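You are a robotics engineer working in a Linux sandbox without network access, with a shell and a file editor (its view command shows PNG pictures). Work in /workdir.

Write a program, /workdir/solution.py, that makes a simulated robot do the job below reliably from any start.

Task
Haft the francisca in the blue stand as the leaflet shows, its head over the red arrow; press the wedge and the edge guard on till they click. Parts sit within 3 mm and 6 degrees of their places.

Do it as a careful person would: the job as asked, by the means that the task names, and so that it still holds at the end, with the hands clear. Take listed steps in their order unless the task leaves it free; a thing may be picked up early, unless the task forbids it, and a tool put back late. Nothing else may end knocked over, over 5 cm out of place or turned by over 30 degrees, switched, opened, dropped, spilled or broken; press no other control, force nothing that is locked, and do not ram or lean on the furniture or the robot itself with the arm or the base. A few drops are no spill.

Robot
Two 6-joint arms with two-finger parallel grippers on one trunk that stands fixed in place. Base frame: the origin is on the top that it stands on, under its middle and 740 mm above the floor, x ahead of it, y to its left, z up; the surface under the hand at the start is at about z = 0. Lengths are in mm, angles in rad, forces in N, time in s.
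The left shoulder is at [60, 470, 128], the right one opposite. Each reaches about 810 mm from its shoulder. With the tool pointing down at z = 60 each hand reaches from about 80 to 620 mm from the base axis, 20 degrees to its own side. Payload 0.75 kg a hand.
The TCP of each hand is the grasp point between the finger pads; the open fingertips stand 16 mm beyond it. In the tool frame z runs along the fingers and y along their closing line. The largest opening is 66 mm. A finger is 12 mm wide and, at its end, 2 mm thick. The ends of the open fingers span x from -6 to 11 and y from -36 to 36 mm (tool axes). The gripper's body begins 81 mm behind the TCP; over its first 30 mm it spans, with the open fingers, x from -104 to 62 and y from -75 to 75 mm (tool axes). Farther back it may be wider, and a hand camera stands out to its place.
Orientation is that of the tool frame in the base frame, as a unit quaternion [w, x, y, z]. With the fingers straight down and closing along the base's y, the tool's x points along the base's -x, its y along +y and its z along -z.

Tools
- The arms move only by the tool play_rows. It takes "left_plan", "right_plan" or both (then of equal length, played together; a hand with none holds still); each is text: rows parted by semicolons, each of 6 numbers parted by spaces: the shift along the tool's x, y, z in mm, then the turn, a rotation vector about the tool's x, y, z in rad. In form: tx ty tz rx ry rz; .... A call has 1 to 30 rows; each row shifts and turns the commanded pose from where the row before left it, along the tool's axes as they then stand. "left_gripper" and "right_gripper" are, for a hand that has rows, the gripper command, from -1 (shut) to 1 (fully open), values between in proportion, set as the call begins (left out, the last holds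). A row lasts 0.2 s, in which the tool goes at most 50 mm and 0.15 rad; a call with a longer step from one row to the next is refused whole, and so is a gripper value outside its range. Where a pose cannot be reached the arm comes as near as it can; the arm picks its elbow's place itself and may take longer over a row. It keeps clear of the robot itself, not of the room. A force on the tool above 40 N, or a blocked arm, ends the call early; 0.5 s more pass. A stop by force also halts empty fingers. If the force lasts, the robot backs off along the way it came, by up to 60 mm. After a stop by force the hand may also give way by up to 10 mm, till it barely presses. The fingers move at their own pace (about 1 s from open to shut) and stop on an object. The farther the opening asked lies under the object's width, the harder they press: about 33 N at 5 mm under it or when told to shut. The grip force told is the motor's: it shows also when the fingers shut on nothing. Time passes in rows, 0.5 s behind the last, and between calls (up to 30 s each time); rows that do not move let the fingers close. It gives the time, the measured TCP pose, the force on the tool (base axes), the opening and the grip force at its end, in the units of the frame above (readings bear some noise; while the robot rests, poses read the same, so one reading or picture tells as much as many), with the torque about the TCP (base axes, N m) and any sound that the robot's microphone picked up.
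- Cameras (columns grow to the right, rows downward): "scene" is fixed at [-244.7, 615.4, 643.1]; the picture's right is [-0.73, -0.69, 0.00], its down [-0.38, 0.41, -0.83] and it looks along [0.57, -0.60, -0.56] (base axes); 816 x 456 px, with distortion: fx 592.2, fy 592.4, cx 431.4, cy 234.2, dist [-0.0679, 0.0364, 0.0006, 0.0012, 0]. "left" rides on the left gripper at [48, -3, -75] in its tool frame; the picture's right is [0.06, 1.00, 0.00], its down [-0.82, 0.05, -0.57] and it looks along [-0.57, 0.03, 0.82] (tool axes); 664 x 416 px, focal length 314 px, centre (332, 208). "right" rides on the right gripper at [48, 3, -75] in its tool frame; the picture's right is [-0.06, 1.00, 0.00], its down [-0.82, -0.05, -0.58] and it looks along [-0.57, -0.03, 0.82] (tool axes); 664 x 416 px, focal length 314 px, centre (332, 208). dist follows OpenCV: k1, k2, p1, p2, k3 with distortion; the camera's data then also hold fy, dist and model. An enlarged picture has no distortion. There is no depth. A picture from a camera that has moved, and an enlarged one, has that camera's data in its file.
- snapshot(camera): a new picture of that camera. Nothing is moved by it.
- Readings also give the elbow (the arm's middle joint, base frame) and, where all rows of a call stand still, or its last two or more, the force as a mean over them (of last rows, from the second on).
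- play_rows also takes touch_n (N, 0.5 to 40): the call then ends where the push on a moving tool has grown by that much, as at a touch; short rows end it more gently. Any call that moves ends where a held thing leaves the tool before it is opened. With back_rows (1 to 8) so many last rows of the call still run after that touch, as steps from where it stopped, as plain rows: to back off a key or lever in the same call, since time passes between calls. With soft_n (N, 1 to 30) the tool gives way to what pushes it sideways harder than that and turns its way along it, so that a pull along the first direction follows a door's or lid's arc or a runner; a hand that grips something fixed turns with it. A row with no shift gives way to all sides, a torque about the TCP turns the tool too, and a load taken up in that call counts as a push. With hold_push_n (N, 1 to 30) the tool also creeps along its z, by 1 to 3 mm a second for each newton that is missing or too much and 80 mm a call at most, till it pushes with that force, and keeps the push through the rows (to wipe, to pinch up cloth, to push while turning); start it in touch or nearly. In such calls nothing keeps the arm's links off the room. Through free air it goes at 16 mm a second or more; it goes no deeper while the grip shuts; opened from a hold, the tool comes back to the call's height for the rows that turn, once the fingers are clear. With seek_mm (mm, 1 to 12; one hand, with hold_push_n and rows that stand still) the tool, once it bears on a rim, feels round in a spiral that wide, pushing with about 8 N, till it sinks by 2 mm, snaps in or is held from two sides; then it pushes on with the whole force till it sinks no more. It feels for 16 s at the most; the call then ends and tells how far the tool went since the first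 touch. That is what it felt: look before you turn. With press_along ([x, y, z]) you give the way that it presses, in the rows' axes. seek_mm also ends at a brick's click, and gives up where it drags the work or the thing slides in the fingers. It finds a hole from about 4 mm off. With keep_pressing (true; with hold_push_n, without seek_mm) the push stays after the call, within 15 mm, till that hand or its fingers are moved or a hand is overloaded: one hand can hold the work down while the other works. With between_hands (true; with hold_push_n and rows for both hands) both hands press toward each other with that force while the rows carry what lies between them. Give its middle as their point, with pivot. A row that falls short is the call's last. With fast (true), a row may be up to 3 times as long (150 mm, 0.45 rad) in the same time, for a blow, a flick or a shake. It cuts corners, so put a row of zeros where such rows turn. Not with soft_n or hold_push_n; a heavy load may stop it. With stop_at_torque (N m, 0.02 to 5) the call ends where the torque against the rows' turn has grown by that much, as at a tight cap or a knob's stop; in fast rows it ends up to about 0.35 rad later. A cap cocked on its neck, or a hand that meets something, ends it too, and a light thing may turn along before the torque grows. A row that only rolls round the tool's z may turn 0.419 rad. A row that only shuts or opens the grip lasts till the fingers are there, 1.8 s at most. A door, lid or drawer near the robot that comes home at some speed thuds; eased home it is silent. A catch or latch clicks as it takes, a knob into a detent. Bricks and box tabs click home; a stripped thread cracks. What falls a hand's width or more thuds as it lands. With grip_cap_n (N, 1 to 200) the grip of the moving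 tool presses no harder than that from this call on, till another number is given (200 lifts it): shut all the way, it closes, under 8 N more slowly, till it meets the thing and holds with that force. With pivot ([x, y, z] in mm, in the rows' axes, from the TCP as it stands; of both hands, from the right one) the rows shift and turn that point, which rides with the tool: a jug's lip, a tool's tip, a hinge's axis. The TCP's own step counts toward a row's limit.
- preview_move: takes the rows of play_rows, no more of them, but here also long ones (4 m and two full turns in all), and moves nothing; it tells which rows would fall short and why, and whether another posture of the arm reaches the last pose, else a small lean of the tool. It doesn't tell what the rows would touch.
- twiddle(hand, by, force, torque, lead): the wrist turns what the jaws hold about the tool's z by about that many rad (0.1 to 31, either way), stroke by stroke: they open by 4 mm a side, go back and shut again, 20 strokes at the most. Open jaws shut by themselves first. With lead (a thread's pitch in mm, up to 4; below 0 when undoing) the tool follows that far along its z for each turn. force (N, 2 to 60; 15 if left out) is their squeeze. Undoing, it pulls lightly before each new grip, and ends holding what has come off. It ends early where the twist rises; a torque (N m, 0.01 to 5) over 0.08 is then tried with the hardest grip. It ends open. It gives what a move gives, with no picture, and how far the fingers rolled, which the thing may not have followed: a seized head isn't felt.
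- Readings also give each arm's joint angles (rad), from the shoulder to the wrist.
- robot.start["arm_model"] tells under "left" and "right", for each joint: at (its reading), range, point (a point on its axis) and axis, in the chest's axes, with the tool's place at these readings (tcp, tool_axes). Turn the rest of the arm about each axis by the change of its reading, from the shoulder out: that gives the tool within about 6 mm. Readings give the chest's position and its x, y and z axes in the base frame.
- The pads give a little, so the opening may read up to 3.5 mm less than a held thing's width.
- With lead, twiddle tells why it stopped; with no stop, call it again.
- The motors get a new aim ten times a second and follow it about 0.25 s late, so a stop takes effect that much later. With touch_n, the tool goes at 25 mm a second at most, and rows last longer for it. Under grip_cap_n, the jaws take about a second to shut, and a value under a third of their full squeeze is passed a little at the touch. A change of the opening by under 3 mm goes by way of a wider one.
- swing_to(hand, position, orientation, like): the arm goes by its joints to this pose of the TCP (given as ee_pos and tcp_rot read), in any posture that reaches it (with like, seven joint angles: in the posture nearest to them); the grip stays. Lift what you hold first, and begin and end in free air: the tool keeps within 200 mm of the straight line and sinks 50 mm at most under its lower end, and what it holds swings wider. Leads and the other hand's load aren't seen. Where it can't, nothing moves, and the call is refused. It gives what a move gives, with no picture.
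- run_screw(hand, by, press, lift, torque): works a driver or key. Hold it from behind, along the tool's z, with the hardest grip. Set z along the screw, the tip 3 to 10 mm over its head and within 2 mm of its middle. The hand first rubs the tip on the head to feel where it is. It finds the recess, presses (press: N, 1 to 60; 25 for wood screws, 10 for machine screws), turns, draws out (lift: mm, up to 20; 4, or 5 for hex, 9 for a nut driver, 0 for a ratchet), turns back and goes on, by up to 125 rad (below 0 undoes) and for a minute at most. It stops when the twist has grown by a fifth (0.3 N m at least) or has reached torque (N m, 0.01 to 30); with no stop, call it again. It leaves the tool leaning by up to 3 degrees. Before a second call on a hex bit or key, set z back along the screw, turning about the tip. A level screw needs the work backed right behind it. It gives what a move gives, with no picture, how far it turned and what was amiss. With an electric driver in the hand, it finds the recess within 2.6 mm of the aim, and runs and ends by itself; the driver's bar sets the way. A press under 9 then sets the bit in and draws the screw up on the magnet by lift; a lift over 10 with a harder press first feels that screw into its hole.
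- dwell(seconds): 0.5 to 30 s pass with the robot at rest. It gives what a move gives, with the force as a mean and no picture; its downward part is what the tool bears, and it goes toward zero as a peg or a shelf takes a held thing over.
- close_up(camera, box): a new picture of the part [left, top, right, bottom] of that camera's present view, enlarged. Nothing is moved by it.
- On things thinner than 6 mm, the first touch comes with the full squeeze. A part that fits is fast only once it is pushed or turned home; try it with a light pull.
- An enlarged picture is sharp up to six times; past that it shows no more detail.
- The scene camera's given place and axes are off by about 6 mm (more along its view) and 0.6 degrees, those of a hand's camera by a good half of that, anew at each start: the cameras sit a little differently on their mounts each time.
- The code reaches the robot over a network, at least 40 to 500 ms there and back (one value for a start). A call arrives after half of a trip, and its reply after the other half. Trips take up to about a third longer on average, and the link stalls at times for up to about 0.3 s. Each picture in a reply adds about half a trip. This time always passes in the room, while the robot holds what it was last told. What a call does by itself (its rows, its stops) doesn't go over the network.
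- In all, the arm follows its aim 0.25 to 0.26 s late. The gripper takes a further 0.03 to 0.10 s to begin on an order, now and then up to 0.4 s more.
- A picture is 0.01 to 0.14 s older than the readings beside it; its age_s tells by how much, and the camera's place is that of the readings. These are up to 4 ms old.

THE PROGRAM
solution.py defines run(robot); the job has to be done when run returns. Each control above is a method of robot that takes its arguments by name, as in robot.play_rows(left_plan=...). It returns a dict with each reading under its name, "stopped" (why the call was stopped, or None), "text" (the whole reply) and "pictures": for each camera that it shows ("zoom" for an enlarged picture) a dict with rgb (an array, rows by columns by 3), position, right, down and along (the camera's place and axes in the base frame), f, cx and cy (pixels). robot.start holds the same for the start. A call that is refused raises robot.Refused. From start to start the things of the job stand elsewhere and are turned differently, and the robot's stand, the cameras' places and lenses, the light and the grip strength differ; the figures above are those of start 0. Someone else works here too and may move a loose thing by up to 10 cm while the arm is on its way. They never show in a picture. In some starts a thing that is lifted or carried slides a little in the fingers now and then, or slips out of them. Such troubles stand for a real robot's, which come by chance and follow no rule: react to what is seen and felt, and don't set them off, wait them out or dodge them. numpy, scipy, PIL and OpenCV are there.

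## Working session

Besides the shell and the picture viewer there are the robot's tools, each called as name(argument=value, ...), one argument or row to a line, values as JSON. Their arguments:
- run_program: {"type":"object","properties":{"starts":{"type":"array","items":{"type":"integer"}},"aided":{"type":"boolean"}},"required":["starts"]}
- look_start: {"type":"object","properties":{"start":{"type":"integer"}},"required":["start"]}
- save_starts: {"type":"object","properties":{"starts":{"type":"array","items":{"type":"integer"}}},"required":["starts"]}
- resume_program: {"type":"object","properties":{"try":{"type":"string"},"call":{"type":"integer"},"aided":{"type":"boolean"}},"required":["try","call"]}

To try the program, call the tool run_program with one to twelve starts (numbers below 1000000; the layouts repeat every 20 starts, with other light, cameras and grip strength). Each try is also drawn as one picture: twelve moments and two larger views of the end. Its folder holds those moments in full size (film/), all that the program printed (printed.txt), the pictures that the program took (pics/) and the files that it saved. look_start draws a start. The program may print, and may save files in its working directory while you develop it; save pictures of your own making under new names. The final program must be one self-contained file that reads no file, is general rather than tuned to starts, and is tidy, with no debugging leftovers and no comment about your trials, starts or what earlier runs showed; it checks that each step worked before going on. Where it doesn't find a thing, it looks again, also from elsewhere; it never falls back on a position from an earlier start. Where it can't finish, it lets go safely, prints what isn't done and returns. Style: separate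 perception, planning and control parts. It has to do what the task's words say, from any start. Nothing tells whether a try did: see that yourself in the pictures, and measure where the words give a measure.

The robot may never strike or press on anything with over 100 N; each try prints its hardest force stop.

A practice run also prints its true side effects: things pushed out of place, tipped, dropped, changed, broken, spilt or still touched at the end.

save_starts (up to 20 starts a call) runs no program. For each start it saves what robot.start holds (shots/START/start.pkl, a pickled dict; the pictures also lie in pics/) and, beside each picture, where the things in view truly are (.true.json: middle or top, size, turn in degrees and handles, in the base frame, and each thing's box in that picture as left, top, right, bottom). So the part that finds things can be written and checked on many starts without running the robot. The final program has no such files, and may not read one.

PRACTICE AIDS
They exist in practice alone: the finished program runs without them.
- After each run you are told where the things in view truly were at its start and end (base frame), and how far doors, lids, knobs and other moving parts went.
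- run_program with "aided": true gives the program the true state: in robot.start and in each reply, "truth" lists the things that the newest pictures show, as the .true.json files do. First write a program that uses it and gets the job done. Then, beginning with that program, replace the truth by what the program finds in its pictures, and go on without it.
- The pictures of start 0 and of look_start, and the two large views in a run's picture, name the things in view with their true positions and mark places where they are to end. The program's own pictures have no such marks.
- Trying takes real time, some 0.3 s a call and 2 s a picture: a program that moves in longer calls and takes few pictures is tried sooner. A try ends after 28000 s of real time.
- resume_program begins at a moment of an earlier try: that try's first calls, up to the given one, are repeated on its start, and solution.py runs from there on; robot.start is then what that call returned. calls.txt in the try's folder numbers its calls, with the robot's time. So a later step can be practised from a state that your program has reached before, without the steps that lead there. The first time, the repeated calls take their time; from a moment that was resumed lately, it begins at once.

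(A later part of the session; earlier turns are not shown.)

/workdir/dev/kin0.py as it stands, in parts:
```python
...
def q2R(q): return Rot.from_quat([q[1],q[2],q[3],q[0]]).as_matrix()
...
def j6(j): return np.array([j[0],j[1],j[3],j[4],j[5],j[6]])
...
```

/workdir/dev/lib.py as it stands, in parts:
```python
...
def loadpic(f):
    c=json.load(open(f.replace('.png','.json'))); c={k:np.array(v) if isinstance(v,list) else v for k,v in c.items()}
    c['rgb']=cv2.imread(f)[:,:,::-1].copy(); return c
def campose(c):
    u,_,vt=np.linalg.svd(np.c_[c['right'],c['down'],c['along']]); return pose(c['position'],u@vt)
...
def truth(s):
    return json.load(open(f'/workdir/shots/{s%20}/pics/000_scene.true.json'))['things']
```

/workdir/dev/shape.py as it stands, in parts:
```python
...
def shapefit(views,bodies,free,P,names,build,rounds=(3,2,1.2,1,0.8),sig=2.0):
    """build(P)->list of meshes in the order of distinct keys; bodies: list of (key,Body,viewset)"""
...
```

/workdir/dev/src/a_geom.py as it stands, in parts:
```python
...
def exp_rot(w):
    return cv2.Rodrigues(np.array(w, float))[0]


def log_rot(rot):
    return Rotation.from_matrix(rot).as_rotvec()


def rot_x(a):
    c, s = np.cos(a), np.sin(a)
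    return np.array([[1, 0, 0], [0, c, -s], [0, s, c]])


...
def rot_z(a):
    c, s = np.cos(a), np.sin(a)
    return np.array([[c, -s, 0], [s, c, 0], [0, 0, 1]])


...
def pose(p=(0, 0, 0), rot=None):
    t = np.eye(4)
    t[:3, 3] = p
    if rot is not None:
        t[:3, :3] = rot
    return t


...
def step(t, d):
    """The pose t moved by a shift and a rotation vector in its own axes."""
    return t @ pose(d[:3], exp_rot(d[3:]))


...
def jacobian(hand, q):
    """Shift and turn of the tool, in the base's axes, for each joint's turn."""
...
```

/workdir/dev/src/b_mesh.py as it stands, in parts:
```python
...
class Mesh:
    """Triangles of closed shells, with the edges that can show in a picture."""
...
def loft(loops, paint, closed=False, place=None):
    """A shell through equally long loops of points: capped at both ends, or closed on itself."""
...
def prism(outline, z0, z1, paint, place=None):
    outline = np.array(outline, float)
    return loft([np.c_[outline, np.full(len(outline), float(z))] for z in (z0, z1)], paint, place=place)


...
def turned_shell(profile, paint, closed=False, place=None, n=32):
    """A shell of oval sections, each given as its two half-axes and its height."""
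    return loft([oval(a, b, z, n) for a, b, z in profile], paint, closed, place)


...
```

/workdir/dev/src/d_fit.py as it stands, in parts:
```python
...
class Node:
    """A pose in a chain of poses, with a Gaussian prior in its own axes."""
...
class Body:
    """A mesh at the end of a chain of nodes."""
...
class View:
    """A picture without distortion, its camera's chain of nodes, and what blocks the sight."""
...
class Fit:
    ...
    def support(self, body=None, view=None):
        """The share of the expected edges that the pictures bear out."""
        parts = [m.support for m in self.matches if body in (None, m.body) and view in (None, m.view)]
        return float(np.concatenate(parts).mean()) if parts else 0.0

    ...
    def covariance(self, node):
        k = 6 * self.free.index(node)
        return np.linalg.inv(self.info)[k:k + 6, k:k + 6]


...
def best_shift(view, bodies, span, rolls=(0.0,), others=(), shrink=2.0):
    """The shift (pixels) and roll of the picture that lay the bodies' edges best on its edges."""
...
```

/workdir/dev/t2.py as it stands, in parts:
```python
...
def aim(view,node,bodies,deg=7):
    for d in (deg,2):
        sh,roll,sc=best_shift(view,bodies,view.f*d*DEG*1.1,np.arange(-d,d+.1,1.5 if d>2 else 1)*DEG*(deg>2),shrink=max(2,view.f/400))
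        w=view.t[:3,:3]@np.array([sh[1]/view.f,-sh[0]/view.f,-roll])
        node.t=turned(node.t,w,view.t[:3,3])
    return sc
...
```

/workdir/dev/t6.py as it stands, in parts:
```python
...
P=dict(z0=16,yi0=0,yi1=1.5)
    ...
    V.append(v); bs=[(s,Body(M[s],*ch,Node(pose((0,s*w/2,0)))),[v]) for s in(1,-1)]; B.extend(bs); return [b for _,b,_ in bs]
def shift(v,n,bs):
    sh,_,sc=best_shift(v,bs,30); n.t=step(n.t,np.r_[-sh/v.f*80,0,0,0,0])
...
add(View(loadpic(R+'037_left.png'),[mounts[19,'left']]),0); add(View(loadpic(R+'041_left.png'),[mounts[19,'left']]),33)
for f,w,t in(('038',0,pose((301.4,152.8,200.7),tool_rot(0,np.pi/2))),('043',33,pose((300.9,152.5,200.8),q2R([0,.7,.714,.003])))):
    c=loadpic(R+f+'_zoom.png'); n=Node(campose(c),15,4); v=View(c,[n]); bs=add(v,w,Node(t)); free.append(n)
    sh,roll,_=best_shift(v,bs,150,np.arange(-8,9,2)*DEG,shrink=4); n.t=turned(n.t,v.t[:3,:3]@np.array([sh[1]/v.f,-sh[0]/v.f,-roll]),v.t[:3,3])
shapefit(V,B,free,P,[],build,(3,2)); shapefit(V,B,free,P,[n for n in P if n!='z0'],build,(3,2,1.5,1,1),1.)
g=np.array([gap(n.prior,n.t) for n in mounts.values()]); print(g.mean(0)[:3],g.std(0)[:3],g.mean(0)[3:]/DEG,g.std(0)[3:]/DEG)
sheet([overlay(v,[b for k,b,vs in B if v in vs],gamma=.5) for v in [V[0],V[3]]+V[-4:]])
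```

View /workdir/pics/a.png

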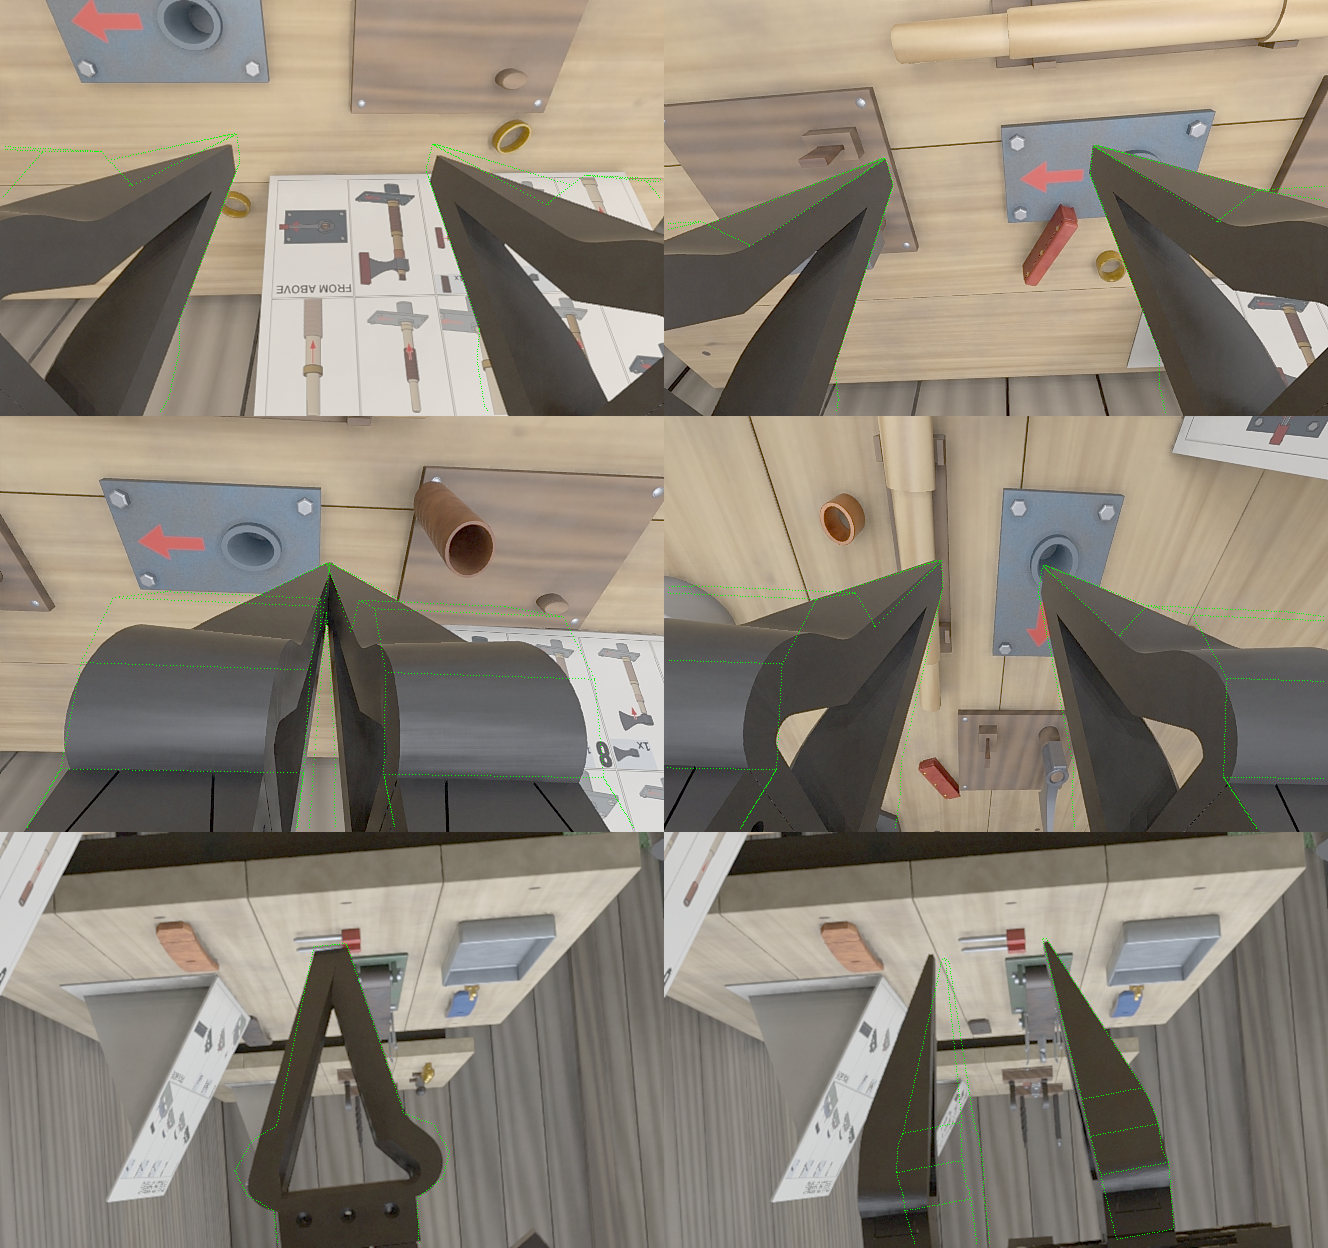

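```bash
cd /workdir/dev; python3 - <<'EOF'
s=open('t6.py').read()
a=s.index("zs=[16"); b=s.index("def shift")
s=s[:a]+'''P=dict(z0=16,yi0=0,yi1=2.3,a0=-2,b0=8,c0=1,a1=-17,b1=20.5,c1=20)
def sec(a,b,yi,c,z,s): return np.array([(a,s*yi,z),(b,s*yi,z),(b,s*c,z),(a,s*c,z)])
def build(P): return {s:Mesh(loft([sec(P['a%d'%i],P['b%d'%i],P['yi%d'%i],P['c%d'%i],z,s) for i,z in enumerate((16,-34))],BLACK)) for s in(1,-1)}
ROOT={s:Mesh(loft([sec(a,b,.5,c,z,s) for a,b,c,z in[(-17,21,21,-30),(-22,29,24,-41),(-26,32,26,-49),(-26,30,26,-57),(-20,23,26,-62),(-20,23,26,-81)]],BLACK)) for s in(1,-1)}
M=build(P); V=[];B=[];free=[];mounts={}
def add(v,w,*ch):
    V.append(v); bs=[(s,Body(M[s],*ch,Node(pose((0,s*w/2,0)))),[v]) for s in(1,-1)]; B.extend(bs); v.blockers=[Body(ROOT[s],*b.chain) for s,b,_ in bs]; return [b for _,b,_ in bs]
'''+s[b:]
a=s.index("for f,w,t in(("); b=s.index("shapefit(")
s=s[:a]+s[b:]
s=s.replace("V[-4:]","V[-6:-2][:2]+V[-2:]").replace("for k,b,vs in B if v in vs],gamma=.5","for k,b,vs in B if v in vs]+v.blockers,gamma=.5").replace("V[-6:-2][:2]+","")
open('t6.py','w').write(s)
EOF
time python3 t6.py
```

```text
left [ 47.82  -3.08 -74.87] [-0.49, -0.4616, 1.4591] [0.81 0.81 0.57] [0.06 0.07 0.05]
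right [ 47.88   2.99 -75.09] [-0.4695, -0.4979, 1.5746] [0.62 0.39 0.32] [0.05 0.08 0.05]

{1: 0.59, -1: 0.56}
yi0=0.05(0.08) yi1=3.42(0.17) a0=-1.03(0.34) b0=8.83(0.33) c0=1.26(0.12) a1=-15.99(0.43) b1=19.31(0.31) c1=21.72(0.33)
{1: 0.9, -1: 0.87}
[ 0.18 -0.48  0.66] [1.55 1.94 3.38] [ 0.02  0.01 -0.02] [0.18 0.15 0.23]
real	0m4.154s
user	0m4.289s
sys	0m0.276s
```

View /workdir/pics/a.png

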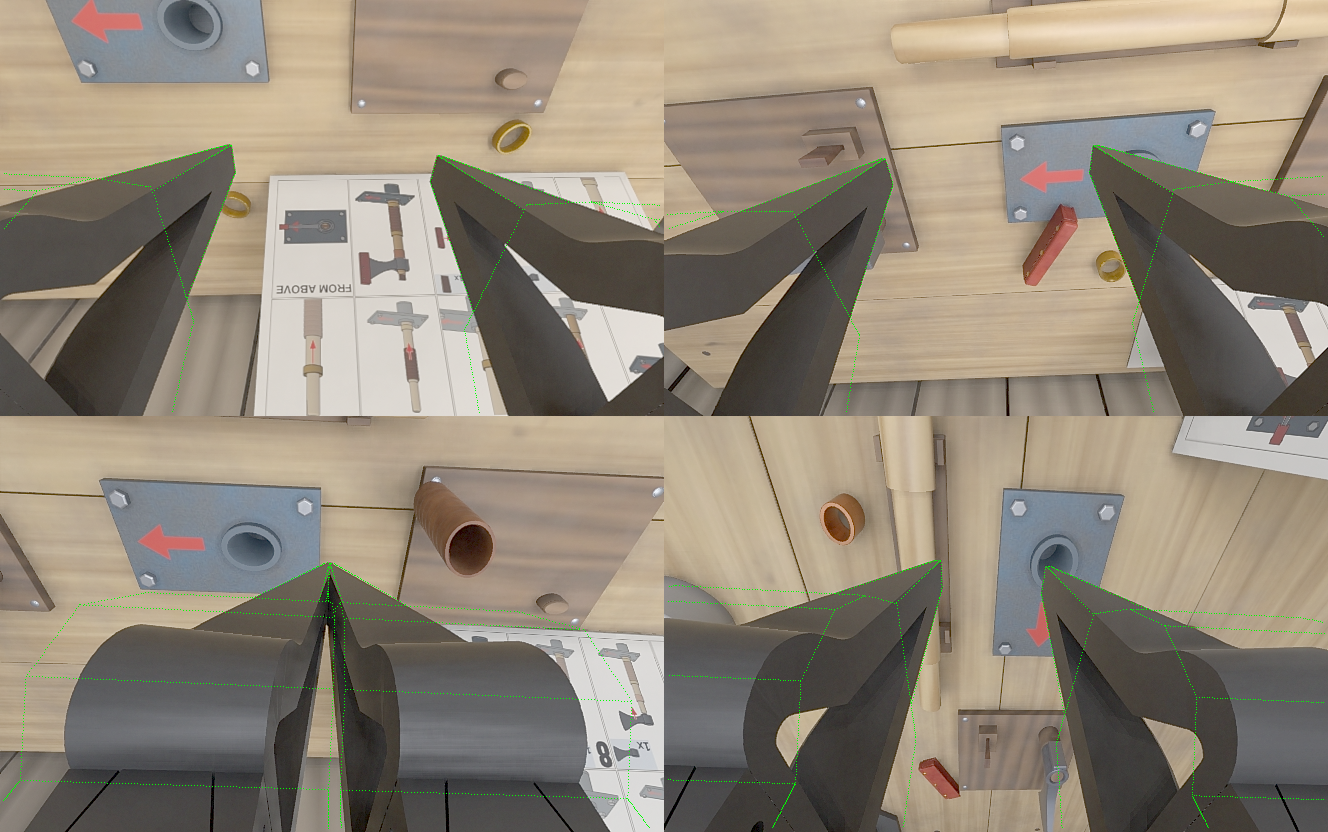

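```bash
cd /workdir/dev; cat > src/c_models.py <<'EOF'


# The fixtures' frame has its origin on the table under the socket; the arrow points along -y.
# The parts' frames have z along the haft and x along the oval's long axis, toward the edge.

def stand_mesh():
    arrow = [(0, -101.1), (17, -76.4), (5.9, -76.4), (5.9, -43), (-5.9, -43), (-5.9, -76.4), (-17, -76.4)]
    bolts = [turned_shell([(7.2, 7.2, 8), (7.2, 7.2, 12.8)], STEEL, place=pose((x, y, 0)), n=6)
             for x in (-37, 37) for y in (-102, 47)]
    socket = turned_shell([(21.3, 25.8, 8), (21.3, 25.8, 15.8), (15.7, 20.3, 15.8), (14.7, 19.2, 8.1)], BLUE, True)
    return Mesh(box(-50, 50, -115, 60, 0, 8, BLUE), socket, prism(arrow, 8, 8.1, RED), *bolts)


def cradle_mesh():
    blocks = [box(x0, x1, y - 7.5, y + 7.5, z0, z1, WALNUT) for y in (-80, 85)
              for x0, x1, z0, z1 in ((-144, -96, 4, 13), (-144, -139.6, 13, 20.5), (-100.4, -96, 13, 20.5))]
    return Mesh(box(-144, -96, -114.5, 92, 0, 4, WALNUT), *blocks)


def haft_mesh():
    profile = [(16, 11.4, 0), (18, 13.4, 3.2), (18, 13.4, 68), (15, 10.9, 68), (15, 10.9, 235.5),
               (12.5, 8.5, 235.5), (12.5, 8.5, 306.8), (10.3, 6.3, 312)]
    return Mesh(turned_shell(profile, WOOD, n=40))


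def head_mesh():
    sections = []
    for x, low, high in ((17, 2.9, 34.5), (36, 11.4, 36.3), (55, 15.3, 43.5), (75, 14.3, 55.4),
                         (96, 6.8, 69.8), (116.5, -2.2, 80.2)):
        xs = np.array([116.5, 120.1, 121.4, 120.1, 116.5]) if x > 100 else np.full(5, x)
        zs, half = np.linspace(low, high, 5), 7.9 - 0.062 * (xs - 17)
        sections.append(np.vstack([np.c_[xs, -half, zs], np.c_[xs, half, zs][::-1]]))
    eye = turned_shell([(19.7, 13.7, 0), (19.7, 13.7, 37.6), (14, 9.8, 37.6), (14, 9.8, 0)], STEEL, True)
    return Mesh(eye, box(-23, -17, -7.9, 7.9, 1.8, 36, STEEL), loft(sections, STEEL))


def tube_mesh(a, b, inner_a, inner_b, length, paint):
    h = length / 2
    return Mesh(turned_shell([(a, b, -h), (a, b, h), (inner_a, inner_b, h), (inner_a, inner_b, -h)], paint, True, n=36))


def slab(x0, x1, y0, y1, z):
    return np.array([(x0, y0, z), (x1, y0, z), (x1, y1, z), (x0, y1, z)], float)


def finger_mesh(side, sections):
    return Mesh(loft([slab(x0, x1, side * y0, side * y1, z) for x0, x1, y0, y1, z in sections], BLACK))


FIXTURES = {
    "stand": stand_mesh(),
    "left board": Mesh(box(-70, 80, 140, 340, 0, 10, WALNUT),
                       turned_shell([(8, 11.5, 10), (8, 11.5, 24)], WALNUT, place=pose((45, 290.5, 0)), n=16)),
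    "right board": Mesh(box(-90, 80, -405, -215, 0, 10, WALNUT), box(-62, -38, -275, -235, 10, 23.6, WALNUT),
                        turned_shell([(13.8, 18, 10), (13.8, 18, 34.3)], WALNUT, place=pose((35, -255, 0)), n=24)),
    "cradle": cradle_mesh(),
}
MESHES = {
    "haft": haft_mesh(),
    "ring": tube_mesh(18.7, 14.7, 16.2, 12.2, 14, BRASS),
    "grip": tube_mesh(18.5, 14.6, 16.3, 12.4, 90, LEATHER),
    "collar": tube_mesh(16.5, 12.4, 13.6, 9.4, 28, COPPER),
    "head": head_mesh(),
    "wedge": Mesh(loft([slab(-10, 10, -0.8, 0.8, 0), slab(-10, 10, -3.5, 3.5, 43)], WALNUT)),
    "guard": Mesh(box(-49, 49, -6.6, 6.6, -14, 13.6, RED)),
}
FINGER_TIPS = [finger_mesh(s, [(-1, 8.8, 0, 1.3, 16), (-16, 19.3, 3.4, 21.7, -34)]) for s in (1, -1)]
FINGER_ROOTS = [finger_mesh(s, [(-16, 20, 2.5, 21, -30), (-22, 29, 2.5, 24, -41), (-26, 32, 2.5, 26, -49),
                                (-26, 30, 2.5, 26, -57), (-20, 23, 2.5, 26, -62), (-20, 23, 2.5, 26, -81)])
                for s in (1, -1)]
CAMERA_MOUNT = {"left": pose((47.9, -3, -75), exp_rot((-0.4900, -0.4616, 1.4591))),
                "right": pose((47.9, 3, -75), exp_rot((-0.4695, -0.4979, 1.5746)))}
EOF
cat > t7.py <<'EOF'
from lib import *
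from kin0 import q2R,j6
from t2 import aim
def toolpose(d,h): return pose(d[h+'_ee_pos'],q2R(d[h+'_tcp_rot']))
def fingers(w,*ch):
    ns=[Node(pose((0,s*w/2,0))) for s in(1,-1)]
    return [Body(m,*ch,n) for m,n in zip(FINGER_TIPS,ns)],[Body(m,*ch,n) for m,n in zip(FINGER_ROOTS,ns)]
def mount(pic,h):
    n=Node(CAMERA_MOUNT[h],3,.3); v=View(pic,[n]); tips,v.blockers=fingers(66)
    sh,_,sc=best_shift(v,tips,30); n.t=step(n.t,np.r_[-sh/v.f*80,0,0,0,0]); F=Fit([v],tips,[n],(4,2,1)); return n
def collect(run,s):
    L=pickle.load(open(f'../runs/{run}/log.pkl','rb')); N=Node(pose(np.array(truth(s)[0]['centre'])+[120,26,-25])); B=[Body(m,N) for m in FIXTURES.values()]
    oth=[Body(MESHES['haft'],N,Node(pose((-120,130,25),rot_x(np.pi/2)@rot_z(.21)))),Body(MESHES['head'],N,Node(pose((35,-255,34.5),rot_z(-np.pi/2))))]
    mt={h:mount(loadpic(f'../runs/{run}/pics/000_{h}.png'),h) for h in HANDS}
    fs={h:sorted(glob.glob(f'../runs/{run}/pics/*_{h}.png')) for h in HANDS}; D=[]; last=L[0][2]
    for n,k,r in L:
        if 'left_ee_pos' in r: last=r
        for h in HANDS:
            if h in r['pictures']:
                c=loadpic(fs[h].pop(0)); T=toolpose(last,h); hn=Node(T,10,4); v=View(c,[hn,mt[h]]); a,b=fingers(last[h+'_gripper_width'],hn); v.blockers=a+b
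                aim(v,hn,B); F=Fit([v],B+oth,[hn],(10,5,2.5,1.5)); sd=np.sqrt(np.diag(F.covariance(hn)))
                D.append(dict(h=h,q=j6(last[h+'_joint angles']),read=T,true=hn.t,sup=F.support(),cov=F.covariance(hn),force=last[h+'_force'],moment=last[h+'_moment'],cam=campose(c)))
    return D
if __name__=='__main__':
    D=collect('004_start17',17); pickle.dump(D,open('d17.pkl','wb'))
    for d in D:
        e=np.r_[d['true'][:3,3]-d['read'][:3,3],log_rot(d['true'][:3,:3]@d['read'][:3,:3].T)]
        print(d['h'][0],round(d['sup'],2),e[:3].round(1),(e[3:]/DEG).round(1),'dq',(np.linalg.solve(jacobian(d['h'],d['q']),e)/DEG).round(1),'q',(d['q']/DEG).round())
EOF
python3 t7.py
```

```text
l 0.65 [-3.4 -2.8  1.1] [-3.   1.4  0.4] dq [-1.1 -0.7  0.7  3.2 -0.8 -1.1] q [39.  1. 96.  0. 84. 39.]
r 0.72 [ 3.1 -1.  -2. ] [-2.1 -0.7  3.5] dq [ 0.4  1.4 -1.9 -1.9  1.8 -3.2] q [54. 27. 60.  0. 95. 54.]
l 0.65 [-3.1 -2.  -0.6] [-2.6  2.3 -0.2] dq [-0.9 -0.8  1.3  3.1 -1.5 -1. ] q [ 59.  28.  61.  -1. 103.  -3.]
l 0.69 [-3.9 -1.5 -0. ] [-2.4  2.5 -0.1] dq [-1.  -0.7  1.   3.2 -1.1 -1. ] q [60. 14. 75.  0. 95.  8.]
l 0.67 [-4.4 -1.3 -0.4] [-1.8  2.5 -0.8] dq [-0.7 -0.9  1.5  3.1 -1.4 -0.7] q [ 69.  25.  50.  -2. 104. 109.]
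l 0.71 [-5.6  1.4 -2.3] [-1.1  2.   0.7] dq [-0.3 -0.6  0.8  2.3 -0.7 -0.1] q [ 74.  -9. 118. -18.  54.  47.]
l 0.64 [-3.9 -2.1  0.7] [-2.8  2.  -0.8] dq [-1.  -0.9  1.   3.4 -1.1 -1.2] q [ 50.  10.  69.  -0. 101. -54.]
l 0.68 [-6.8 -1.6 -0.3] [-1.4  2.1  0.1] dq [-0.2 -0.5  0.6  2.4 -0.8 -0.1] q [ 72.  -7.  97.  -4.  71. 102.]
l 0.72 [-5.2 -2.7  0.4] [-1.7  2.5 -0.7] dq [-0.6 -0.3  0.4  3.  -0.6 -0.8] q [68. 14. 67. -1. 99. 66.]
l 0.8 [-4.9  1.1 -1.4] [-1.3  2.   0.7] dq [-0.2 -0.7  0.9  2.1 -0.7  0.3] q [ 72. -17. 119. -14.  45. 150.]
l 0.71 [-4.9 -2.4 -0.4] [-1.7  2.6 -0.5] dq [-0.7 -0.4  0.5  3.  -0.7 -0.9] q [67. 17. 67. -2. 99. 54.]
l 0.61 [-3.8 -1.3 -1.6] [-2.3  2.5 -0.6] dq [-0.8 -1.   1.5  3.1 -1.5 -0.9] q [ 61.  27.  56.  -8. 107. -36.]
l 0.64 [-4.6 -1.8 -0.4] [-2.8  2.1 -0.4] dq [-0.9 -1.1  1.6  3.3 -1.6 -0.9] q [ 54.  17.  68.  -3.  98. -56.]
l 0.65 [-4.5 -2.7  2.2] [-2.9  1.5  0.4] dq [-0.8 -1.   1.   3.1 -1.1 -0.8] q [ 49.  -0.  95.   5.  79. -39.]
l 0.64 [-3.9 -2.3  1.4] [-2.7  1.6  0.4] dq [-0.8 -0.9  1.1  3.  -1.3 -0.9] q [ 52.   6.  92.   4.  77. -40.]
l 0.66 [-7.  -2.3  0.2] [-2.1  2.   0.1] dq [-0.4 -0.8  0.9  2.8 -1.  -0.2] q [63. -7. 95. -2. 83. 12.]
l 0.7 [-2.8 -0.5 -1. ] [-2.5  2.3 -1.3] dq [-0.8 -1.7  3.   3.3 -2.3 -0.9] q [ 60.  32.  38.  -3. 123. -11.]
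l 0.63 [-2.9 -2.   3.1] [-3.   1.2  0.7] dq [-1.  -1.1  1.1  3.2 -1.2 -1.1] q [ 47.  -1. 100.   9.  72. -47.]
l 0.66 [-3.6 -2.6  0.5] [-1.8  2.5 -0.9] dq [-0.7 -0.3  0.4  3.1 -0.7 -0.6] q [ 66.  22.  48.   2. 113.  67.]
l 0.69 [-4.4 -1.8  1. ] [-2.6  1.6  0.6] dq [-0.8 -1.   1.2  2.9 -1.5 -0.7] q [ 55.   5.  95.   2.  75. -19.]
l 0.71 [-5.6 -1.9  0.3] [-1.8  1.9  0.5] dq [-0.4 -0.6  0.7  2.6 -0.9 -0.3] q [ 64.  -2. 100.  -4.  72.  21.]
l 0.62 [-5.4  1.4 -3.7] [-0.7  2.8  0.8] dq [-0.6 -0.3  0.5  2.9 -0.6 -0.5] q [ 79.  10.  97. -21.  70.  83.]
l 0.72 [-5.7 -2.6  0.3] [-2.1  2.4 -0.5] dq [-0.6 -0.6  0.7  3.1 -0.9 -0.8] q [63. 10. 74. -1. 98. 27.]
l 0.71 [-3.9 -2.  -0.8] [-2.5  2.2 -0.6] dq [-0.9 -0.9  1.3  3.1 -1.5 -1.1] q [ 58.  16.  70.  -2. 100. -14.]
r 0.7 [ 3.7 -2.  -3.5] [-1.6 -1.   2.8] dq [ 0.1  2.2 -3.5 -1.7  2.4 -3.4] q [ 67.  45.  19.  -0. 115.   1.]
r 0.72 [ 2.8 -2.7 -5.1] [-2.1 -2.   3.4] dq [ 0.2  0.6 -0.  -1.6  0.6 -3.2] q [66.  9. 90.  0. 62. -1.]
r 0.58 [ 0.8 -2.3 -2.9] [-2.  -2.   3.4] dq [ 0.6  0.3 -0.1 -2.2  0.6 -3. ] q [ 61.  30.  57.   1.  82. -71.]
r 0.68 [-0.1 -2.2 -5.8] [-2.1 -2.6  3.3] dq [ 0.3  0.5  0.1 -2.   0.2 -2.6] q [ 59.  -6. 122.  19.  29. -30.]
r 0.7 [ 3.6 -1.3 -3.1] [-2.3 -1.4  2.9] dq [ 0.3  2.3 -3.5 -1.9  2.7 -3.5] q [ 74.  45.  30.  -7. 103.  50.]
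r 0.73 [ 2.6 -2.8 -4.8] [-2.1 -1.8  3.7] dq [ 0.3  0.6 -0.1 -1.7  0.8 -3.4] q [66. 16. 78. -0. 72.  0.]
r 0.7 [ 3.4 -0.3 -3.5] [-2.3 -1.4  2.6] dq [ 0.3  2.3 -3.5 -2.   2.7 -3.2] q [ 73.  37.  32.  -4. 107.  40.]
r 0.7 [ 3.1 -2.2 -2.2] [-3.1 -1.5  2.2] dq [ 0.1  2.7 -4.5 -1.6  3.1 -4.5] q [ 84.  53.  21. -28.  96. 169.]
r 0.7 [ 3.1 -1.3 -4. ] [-2.  -1.5  3.2] dq [ 0.3  1.  -0.9 -1.8  1.2 -3.4] q [73. 31. 46. -4. 99. 34.]
r 0.72 [ 3.4 -2.2 -4.6] [-2.5 -2.7  3.4] dq [ 0.5  0.5  0.2 -2.2  0.5 -3.1] q [ 77.   4.  90. -11.  69.  31.]
r 0.67 [ 4.2 -1.1 -3.1] [-1.6 -0.6  3.2] dq [-0.1  1.5 -2.1 -1.1  1.8 -3.7] q [ 65.  30.  38.   0. 108.  -8.]
r 0.72 [ 2.5 -2.2 -3.8] [-1.6 -1.   3. ] dq [ 0.3  1.6 -2.4 -1.7  1.8 -3.3] q [ 66.  52.  19.  -0. 109.  -3.]
r 0.71 [ 2.9 -2.5 -3.8] [-2.2 -1.7  3.5] dq [ 0.3  0.6 -0.3 -1.9  0.8 -3.3] q [69. 32. 60. -6. 80. -3.]
r 0.71 [ 2.6 -2.8 -5. ] [-2.3 -2.1  3.3] dq [ 0.3  0.5  0.1 -1.8  0.6 -3.1] q [67.  1. 92. -1. 67.  1.]
r 0.66 [ 1.6 -1.5 -5. ] [-1.7 -1.8  3.7] dq [ 0.3  0.7 -0.4 -1.5  0.7 -3.2] q [ 56.  11.  88.  12.  63. -34.]
r 0.66 [ 3.  -1.4 -4. ] [-3.  -2.6  3.1] dq [ 0.   0.5  0.  -1.3  0.4 -3.8] q [ 70.  -2. 102. -22.  46. -85.]
r 0.7 [ 1.2 -2.1 -5.2] [-2.2 -1.9  3.6] dq [ 0.2  0.7 -0.3 -1.5  1.  -3.3] q [ 55.  -8. 110.  14.  52. -30.]
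r 0.69 [ 5.  -1.1 -3.3] [-2.5 -2.   2.8] dq [ 0.2  1.2 -1.2 -2.1  1.5 -3.1] q [ 78.  27.  59. -10.  86.  51.]
r 0.72 [ 2.  -3.3 -3.7] [-1.5 -0.9  3.1] dq [ 0.2 -1.8  4.4 -1.6 -1.6 -3.5] q [ 67.  54.  14.  -1. 113.   6.]
r 0.61 [ 1.6 -1.6 -5.3] [-2.3 -2.1  3.6] dq [ 0.2  0.7 -0.5 -1.4  1.  -3.5] q [  57.   13.   86.    7.   53. -115.]
r 0.72 [ 4.4 -1.1 -2.6] [-2.8 -1.7  2.7] dq [ 0.1  1.4 -1.8 -1.6  1.6 -3.7] q [ 81.  45.  39. -23.  86. 147.]
r 0.6 [ 2.1 -1.4 -2.4] [-1.5 -1.1  3.1] dq [ 0.3  1.3 -2.1 -1.6  1.7 -3.3] q [ 59.  39.  29.   3. 110. -42.]
```

```bash
cd /workdir; ls -la . dev dev/src runs; cat dev/src/a_geom.py; cat dev/src/b_mesh.py
```

```text
.:
total 32
drwxr-xr-x  7 agent agent 4096 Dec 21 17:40 .
drwxr-xr-x 22 root  root  4096 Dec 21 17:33 ..
drwxr-xr-x  4 agent agent 4096 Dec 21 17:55 dev
drwxr-xr-x  2 agent agent 4096 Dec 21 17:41 pics
drwxr-xr-x  7 agent agent 4096 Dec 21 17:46 runs
drwxr-xr-x 22 agent agent 4096 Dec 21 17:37 shots
-rw-r--r--  1 agent agent   94 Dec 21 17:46 solution.py
drwxr-xr-x  3 agent agent 4096 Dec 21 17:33 start0

dev:
total 172
drwxr-xr-x 4 agent agent  4096 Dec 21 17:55 .
drwxr-xr-x 7 agent agent  4096 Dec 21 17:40 ..
drwxr-xr-x 2 agent agent  4096 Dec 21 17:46 __pycache__
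-rw-r--r-- 1 agent agent   384 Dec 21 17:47 bp.py
-rw-r--r-- 1 agent agent 45068 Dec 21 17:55 d17.pkl
-rw-r--r-- 1 agent agent  1583 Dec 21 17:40 e1.py
-rw-r--r-- 1 agent agent   893 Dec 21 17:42 e2.py
-rw-r--r-- 1 agent agent  1561 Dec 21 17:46 e3.py
-rw-r--r-- 1 agent agent  2674 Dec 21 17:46 ex.py
-rw-r--r-- 1 agent agent  1834 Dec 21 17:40 kin0.py
-rw-r--r-- 1 agent agent  1602 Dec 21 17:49 lib.py
-rw-r--r-- 1 agent agent   507 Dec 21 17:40 log0.py
-rwxr-xr-x 1 agent agent   143 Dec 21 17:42 mk.sh
-rw-r--r-- 1 agent agent   967 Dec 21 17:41 mont.py
-rw-r--r-- 1 agent agent  2288 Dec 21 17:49 shape.py
drwxr-xr-x 2 agent agent  4096 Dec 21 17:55 src
-rw-r--r-- 1 agent agent  1376 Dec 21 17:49 t1.py
-rw-r--r-- 1 agent agent  8417 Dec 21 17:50 t2.pkl
-rw-r--r-- 1 agent agent  1500 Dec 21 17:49 t2.py
-rw-r--r-- 1 agent agent   738 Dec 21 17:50 t3.py
-rw-r--r-- 1 agent agent 16304 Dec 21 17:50 t4.pkl
-rw-r--r-- 1 agent agent  2279 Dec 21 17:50 t4.py
-rw-r--r-- 1 agent agent  2729 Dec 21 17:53 t5.pkl
-rw-r--r-- 1 agent agent  4486 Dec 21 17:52 t5.py
-rw-r--r-- 1 agent agent  1868 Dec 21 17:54 t6.py
-rw-r--r-- 1 agent agent  1963 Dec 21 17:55 t7.py

dev/src:
total 40
drwxr-xr-x 2 agent agent  4096 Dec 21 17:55 .
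drwxr-xr-x 4 agent agent  4096 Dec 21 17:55 ..
-rw-r--r-- 1 agent agent  5230 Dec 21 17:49 a_geom.py
-rw-r--r-- 1 agent agent  3012 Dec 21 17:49 b_mesh.py
-rw-r--r-- 1 agent agent  3661 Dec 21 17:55 c_models.py
-rw-r--r-- 1 agent agent 13219 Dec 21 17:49 d_fit.py

runs:
total 28
drwxr-xr-x 7 agent agent 4096 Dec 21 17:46 .
drwxr-xr-x 7 agent agent 4096 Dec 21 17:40 ..
drwxr-xr-x 4 agent agent 4096 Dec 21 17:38 002_start17
drwxr-xr-x 4 agent agent 4096 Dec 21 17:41 003_start19
drwxr-xr-x 4 agent agent 4096 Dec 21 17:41 003_start2
drwxr-xr-x 4 agent agent 4096 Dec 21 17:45 004_start17
drwxr-xr-x 4 agent agent 4096 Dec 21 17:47 005_start19
"""Hafts the francisca: haft, ring, grip, ring, collar, head, then wedge and edge guard.

Parts of this file: geometry and kinematics, models of the things, perception, planning,
control, and the job itself. Lengths are in mm, poses are 4x4 matrices in the base frame.
"""
import itertools

import cv2
import numpy as np
from scipy.spatial.transform import Rotation

# ======================================================================================
# Geometry and kinematics
# ======================================================================================

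X, Y, Z = np.eye(3)
DEG = np.pi / 180


def unit(v):
    v = np.asarray(v, float)
    return v / max(np.linalg.norm(v), 1e-12)


def cross(a, b):
    a, b = np.asarray(a, float), np.asarray(b, float)
    return np.stack([a[..., 1] * b[..., 2] - a[..., 2] * b[..., 1],
                     a[..., 2] * b[..., 0] - a[..., 0] * b[..., 2],
                     a[..., 0] * b[..., 1] - a[..., 1] * b[..., 0]], -1)


def exp_rot(w):
    return cv2.Rodrigues(np.array(w, float))[0]


def log_rot(rot):
    return Rotation.from_matrix(rot).as_rotvec()


def rot_x(a):
    c, s = np.cos(a), np.sin(a)
    return np.array([[1, 0, 0], [0, c, -s], [0, s, c]])


def rot_y(a):
    c, s = np.cos(a), np.sin(a)
    return np.array([[c, 0, s], [0, 1, 0], [-s, 0, c]])


def rot_z(a):
    c, s = np.cos(a), np.sin(a)
    return np.array([[c, -s, 0], [s, c, 0], [0, 0, 1]])


def angle_between(a, b):
    return float(np.arccos(np.clip(unit(a) @ unit(b), -1, 1)))


def turn_onto(a, b):
    """The smallest rotation that takes direction a to direction b."""
    return exp_rot(unit(cross(a, b)) * angle_between(a, b))


def pose(p=(0, 0, 0), rot=None):
    t = np.eye(4)
    t[:3, 3] = p
    if rot is not None:
        t[:3, :3] = rot
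    return t


def inv(t):
    return pose(-t[:3, :3].T @ t[:3, 3], t[:3, :3].T)


def apply(t, points):
    return np.asarray(points, float) @ t[:3, :3].T + t[:3, 3]


def shifted(t, d):
    return pose(t[:3, 3] + d, t[:3, :3])


def turned(t, w, about):
    """The pose t turned by the rotation vector w about a point."""
    rot = exp_rot(w)
    return pose(about + rot @ (t[:3, 3] - about), rot @ t[:3, :3])


def step(t, d):
    """The pose t moved by a shift and a rotation vector in its own axes."""
    return t @ pose(d[:3], exp_rot(d[3:]))


def gap(a, b):
    """The step that leads from pose a to pose b."""
    d = inv(a) @ b
    return np.r_[d[:3, 3], log_rot(d[:3, :3])]


def distance(a, b):
    d = gap(a, b)
    return np.linalg.norm(d[:3]), np.linalg.norm(d[3:])


def tool_rot(heading, pitch, roll=0.0):
    """Tool axes for fingers that point along a heading, pitched below the level."""
    return rot_z(heading) @ rot_y(np.pi / 2 + pitch) @ rot_z(roll)


HANDS = ("left", "right")
OTHER = {"left": "right", "right": "left"}
SIDE = {"left": -1.0, "right": 1.0}
SHOULDER = {"left": np.array([60.0, 470.0, 128.0]), "right": np.array([60.0, -470.0, 128.0])}
UPPER_ARM, FOREARM, HAND_LENGTH = np.array([60.0, 0.0, 300.0]), 300.0, 199.7
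JOINT_LOW = np.array([-3.054, -1.815, 0.035, -3.054, -1.832, -3.054])
JOINT_HIGH = np.array([3.054, 1.221, 3.106, 3.054, 2.199, 3.054])


def arm_frames(hand, q):
    """Frames of the upper arm, the forearm and the tool for six joint angles."""
    s = SIDE[hand]
    upper = rot_z(s * q[0]) @ rot_y(q[1])
    elbow = SHOULDER[hand] + upper @ UPPER_ARM
    fore = upper @ rot_y(q[2])
    tool = fore @ rot_z(s * q[3]) @ rot_y(q[4]) @ rot_z(s * q[5])
    tcp = elbow + fore[:, 2] * FOREARM + tool[:, 2] * HAND_LENGTH
    return pose(SHOULDER[hand], upper), pose(elbow, fore), pose(tcp, tool)


def forward(hand, q):
    return arm_frames(hand, q)[2]


def jacobian(hand, q):
    """Shift and turn of the tool, in the base's axes, for each joint's turn."""
    s = SIDE[hand]
    upper, fore, tool = arm_frames(hand, q)
    wrist = fore[:3, 3] + fore[:3, 2] * FOREARM
    axes = np.array([s * Z, upper[:3, 1], upper[:3, 1], s * fore[:3, 2],
                     (fore[:3, :3] @ rot_z(s * q[3]))[:, 1], s * tool[:3, 2]])
    points = np.array([upper[:3, 3], upper[:3, 3], fore[:3, 3], wrist, wrist, wrist])
    return np.vstack([cross(axes, tool[:3, 3] - points).T, axes.T])


def inverse(hand, t, margin=0.0):
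    """The joint angles that reach a tool pose, for either flip of the wrist."""
    s = SIDE[hand]
    w = t[:3, 3] - t[:3, 2] * HAND_LENGTH - SHOULDER[hand]
    heading, out = np.arctan2(w[1], w[0]), np.hypot(w[0], w[1])
    a, lean = np.linalg.norm(UPPER_ARM), np.arctan2(UPPER_ARM[0], UPPER_ARM[2])
    c = (w @ w - a * a - FOREARM ** 2) / (2 * a * FOREARM)
    if abs(c) > 1 or np.arccos(c) < 2 * margin:
        return []
    bend = np.arccos(c)
    lift = np.arctan2(out, w[2]) - np.arctan2(FOREARM * np.sin(bend), a + FOREARM * c) - lean
    m = (rot_z(heading) @ rot_y(lift + bend + lean)).T @ t[:3, :3]
    found = []
    for f in (1, -1):
        q = np.array([s * heading, lift, bend + lean, s * np.arctan2(f * m[1, 2], f * m[0, 2]),
                      f * np.arccos(np.clip(m[2, 2], -1, 1)), s * np.arctan2(f * m[2, 1], -f * m[2, 0])])
        if (q >= JOINT_LOW + margin).all() and (q <= JOINT_HIGH - margin).all():
            found.append(q)
    return found


# ======================================================================================
# Models of the things
# ======================================================================================

class Mesh:
    """Triangles of closed shells, with the edges that can show in a picture."""

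    def __init__(self, *shells):
        points, faces, paints = [], [], []
        for v, f, paint in shells:
            faces.append(f + sum(len(p) for p in points))
            points.append(v)
            paints.append(np.full(len(f), paint))
        self.v, self.f, self.paint = np.vstack(points), np.vstack(faces), np.concatenate(paints)
        a, b, c = (self.v[self.f[:, i]] for i in range(3))
        normal = cross(b - a, c - a)
        self.normal = normal / np.maximum(np.linalg.norm(normal, axis=1, keepdims=True), 1e-12)
        self.offset = (self.normal * a).sum(1)
        ends = np.sort(self.f[:, [0, 1, 1, 2, 2, 0]].reshape(-1, 2), axis=1)
        order = np.lexsort((ends[:, 1], ends[:, 0]))
        edges, sides = ends[order[::2]], (order // 3).reshape(-1, 2)
        fold = (self.normal[sides[:, 0]] * self.normal[sides[:, 1]]).sum(1)
        bent = fold < 0.99995
        self.edges, self.sides, self.sharp = edges[bent], sides[bent], fold[bent] < 0.83
        self.low, self.high = self.v.min(0), self.v.max(0)
        self.middle = (self.low + self.high) / 2
        self.radius = np.linalg.norm(self.v - self.middle, axis=1).max()


def loft(loops, paint, closed=False, place=None):
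    """A shell through equally long loops of points: capped at both ends, or closed on itself."""
    n, m = len(loops[0]), len(loops)
    v = np.vstack(loops).astype(float)
    i, j = np.arange(n), (np.arange(n) + 1) % n
    faces = []
    for k in range(m if closed else m - 1):
        a, b = k * n, (k + 1) % m * n
        faces += [np.c_[a + i, a + j, b + j], np.c_[a + i, b + j, b + i]]
    if not closed:
        k, top = np.arange(1, n - 1), (m - 1) * n
        faces += [np.c_[0 * k, k + 1, k], np.c_[0 * k + top, top + k, top + k + 1]]
    f = np.vstack(faces)
    if (cross(v[f[:, 0]], v[f[:, 1]]) * v[f[:, 2]]).sum() < 0:
        f = f[:, ::-1]
    return (v if place is None else apply(place, v)), f, paint


def oval(a, b, z, n=32):
    t = np.arange(n) * 2 * np.pi / n
    return np.c_[a * np.cos(t), b * np.sin(t), np.full(n, float(z))]


def prism(outline, z0, z1, paint, place=None):
    outline = np.array(outline, float)
    return loft([np.c_[outline, np.full(len(outline), float(z))] for z in (z0, z1)], paint, place=place)


def box(x0, x1, y0, y1, z0, z1, paint, place=None):
    return prism([(x0, y0), (x1, y0), (x1, y1), (x0, y1)], z0, z1, paint, place)


def turned_shell(profile, paint, closed=False, place=None, n=32):
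    """A shell of oval sections, each given as its two half-axes and its height."""
    return loft([oval(a, b, z, n) for a, b, z in profile], paint, closed, place)


OTHER_PAINT, WOOD, WALNUT, BLUE, RED, BRASS, COPPER, LEATHER, STEEL, BLACK = range(10)
```

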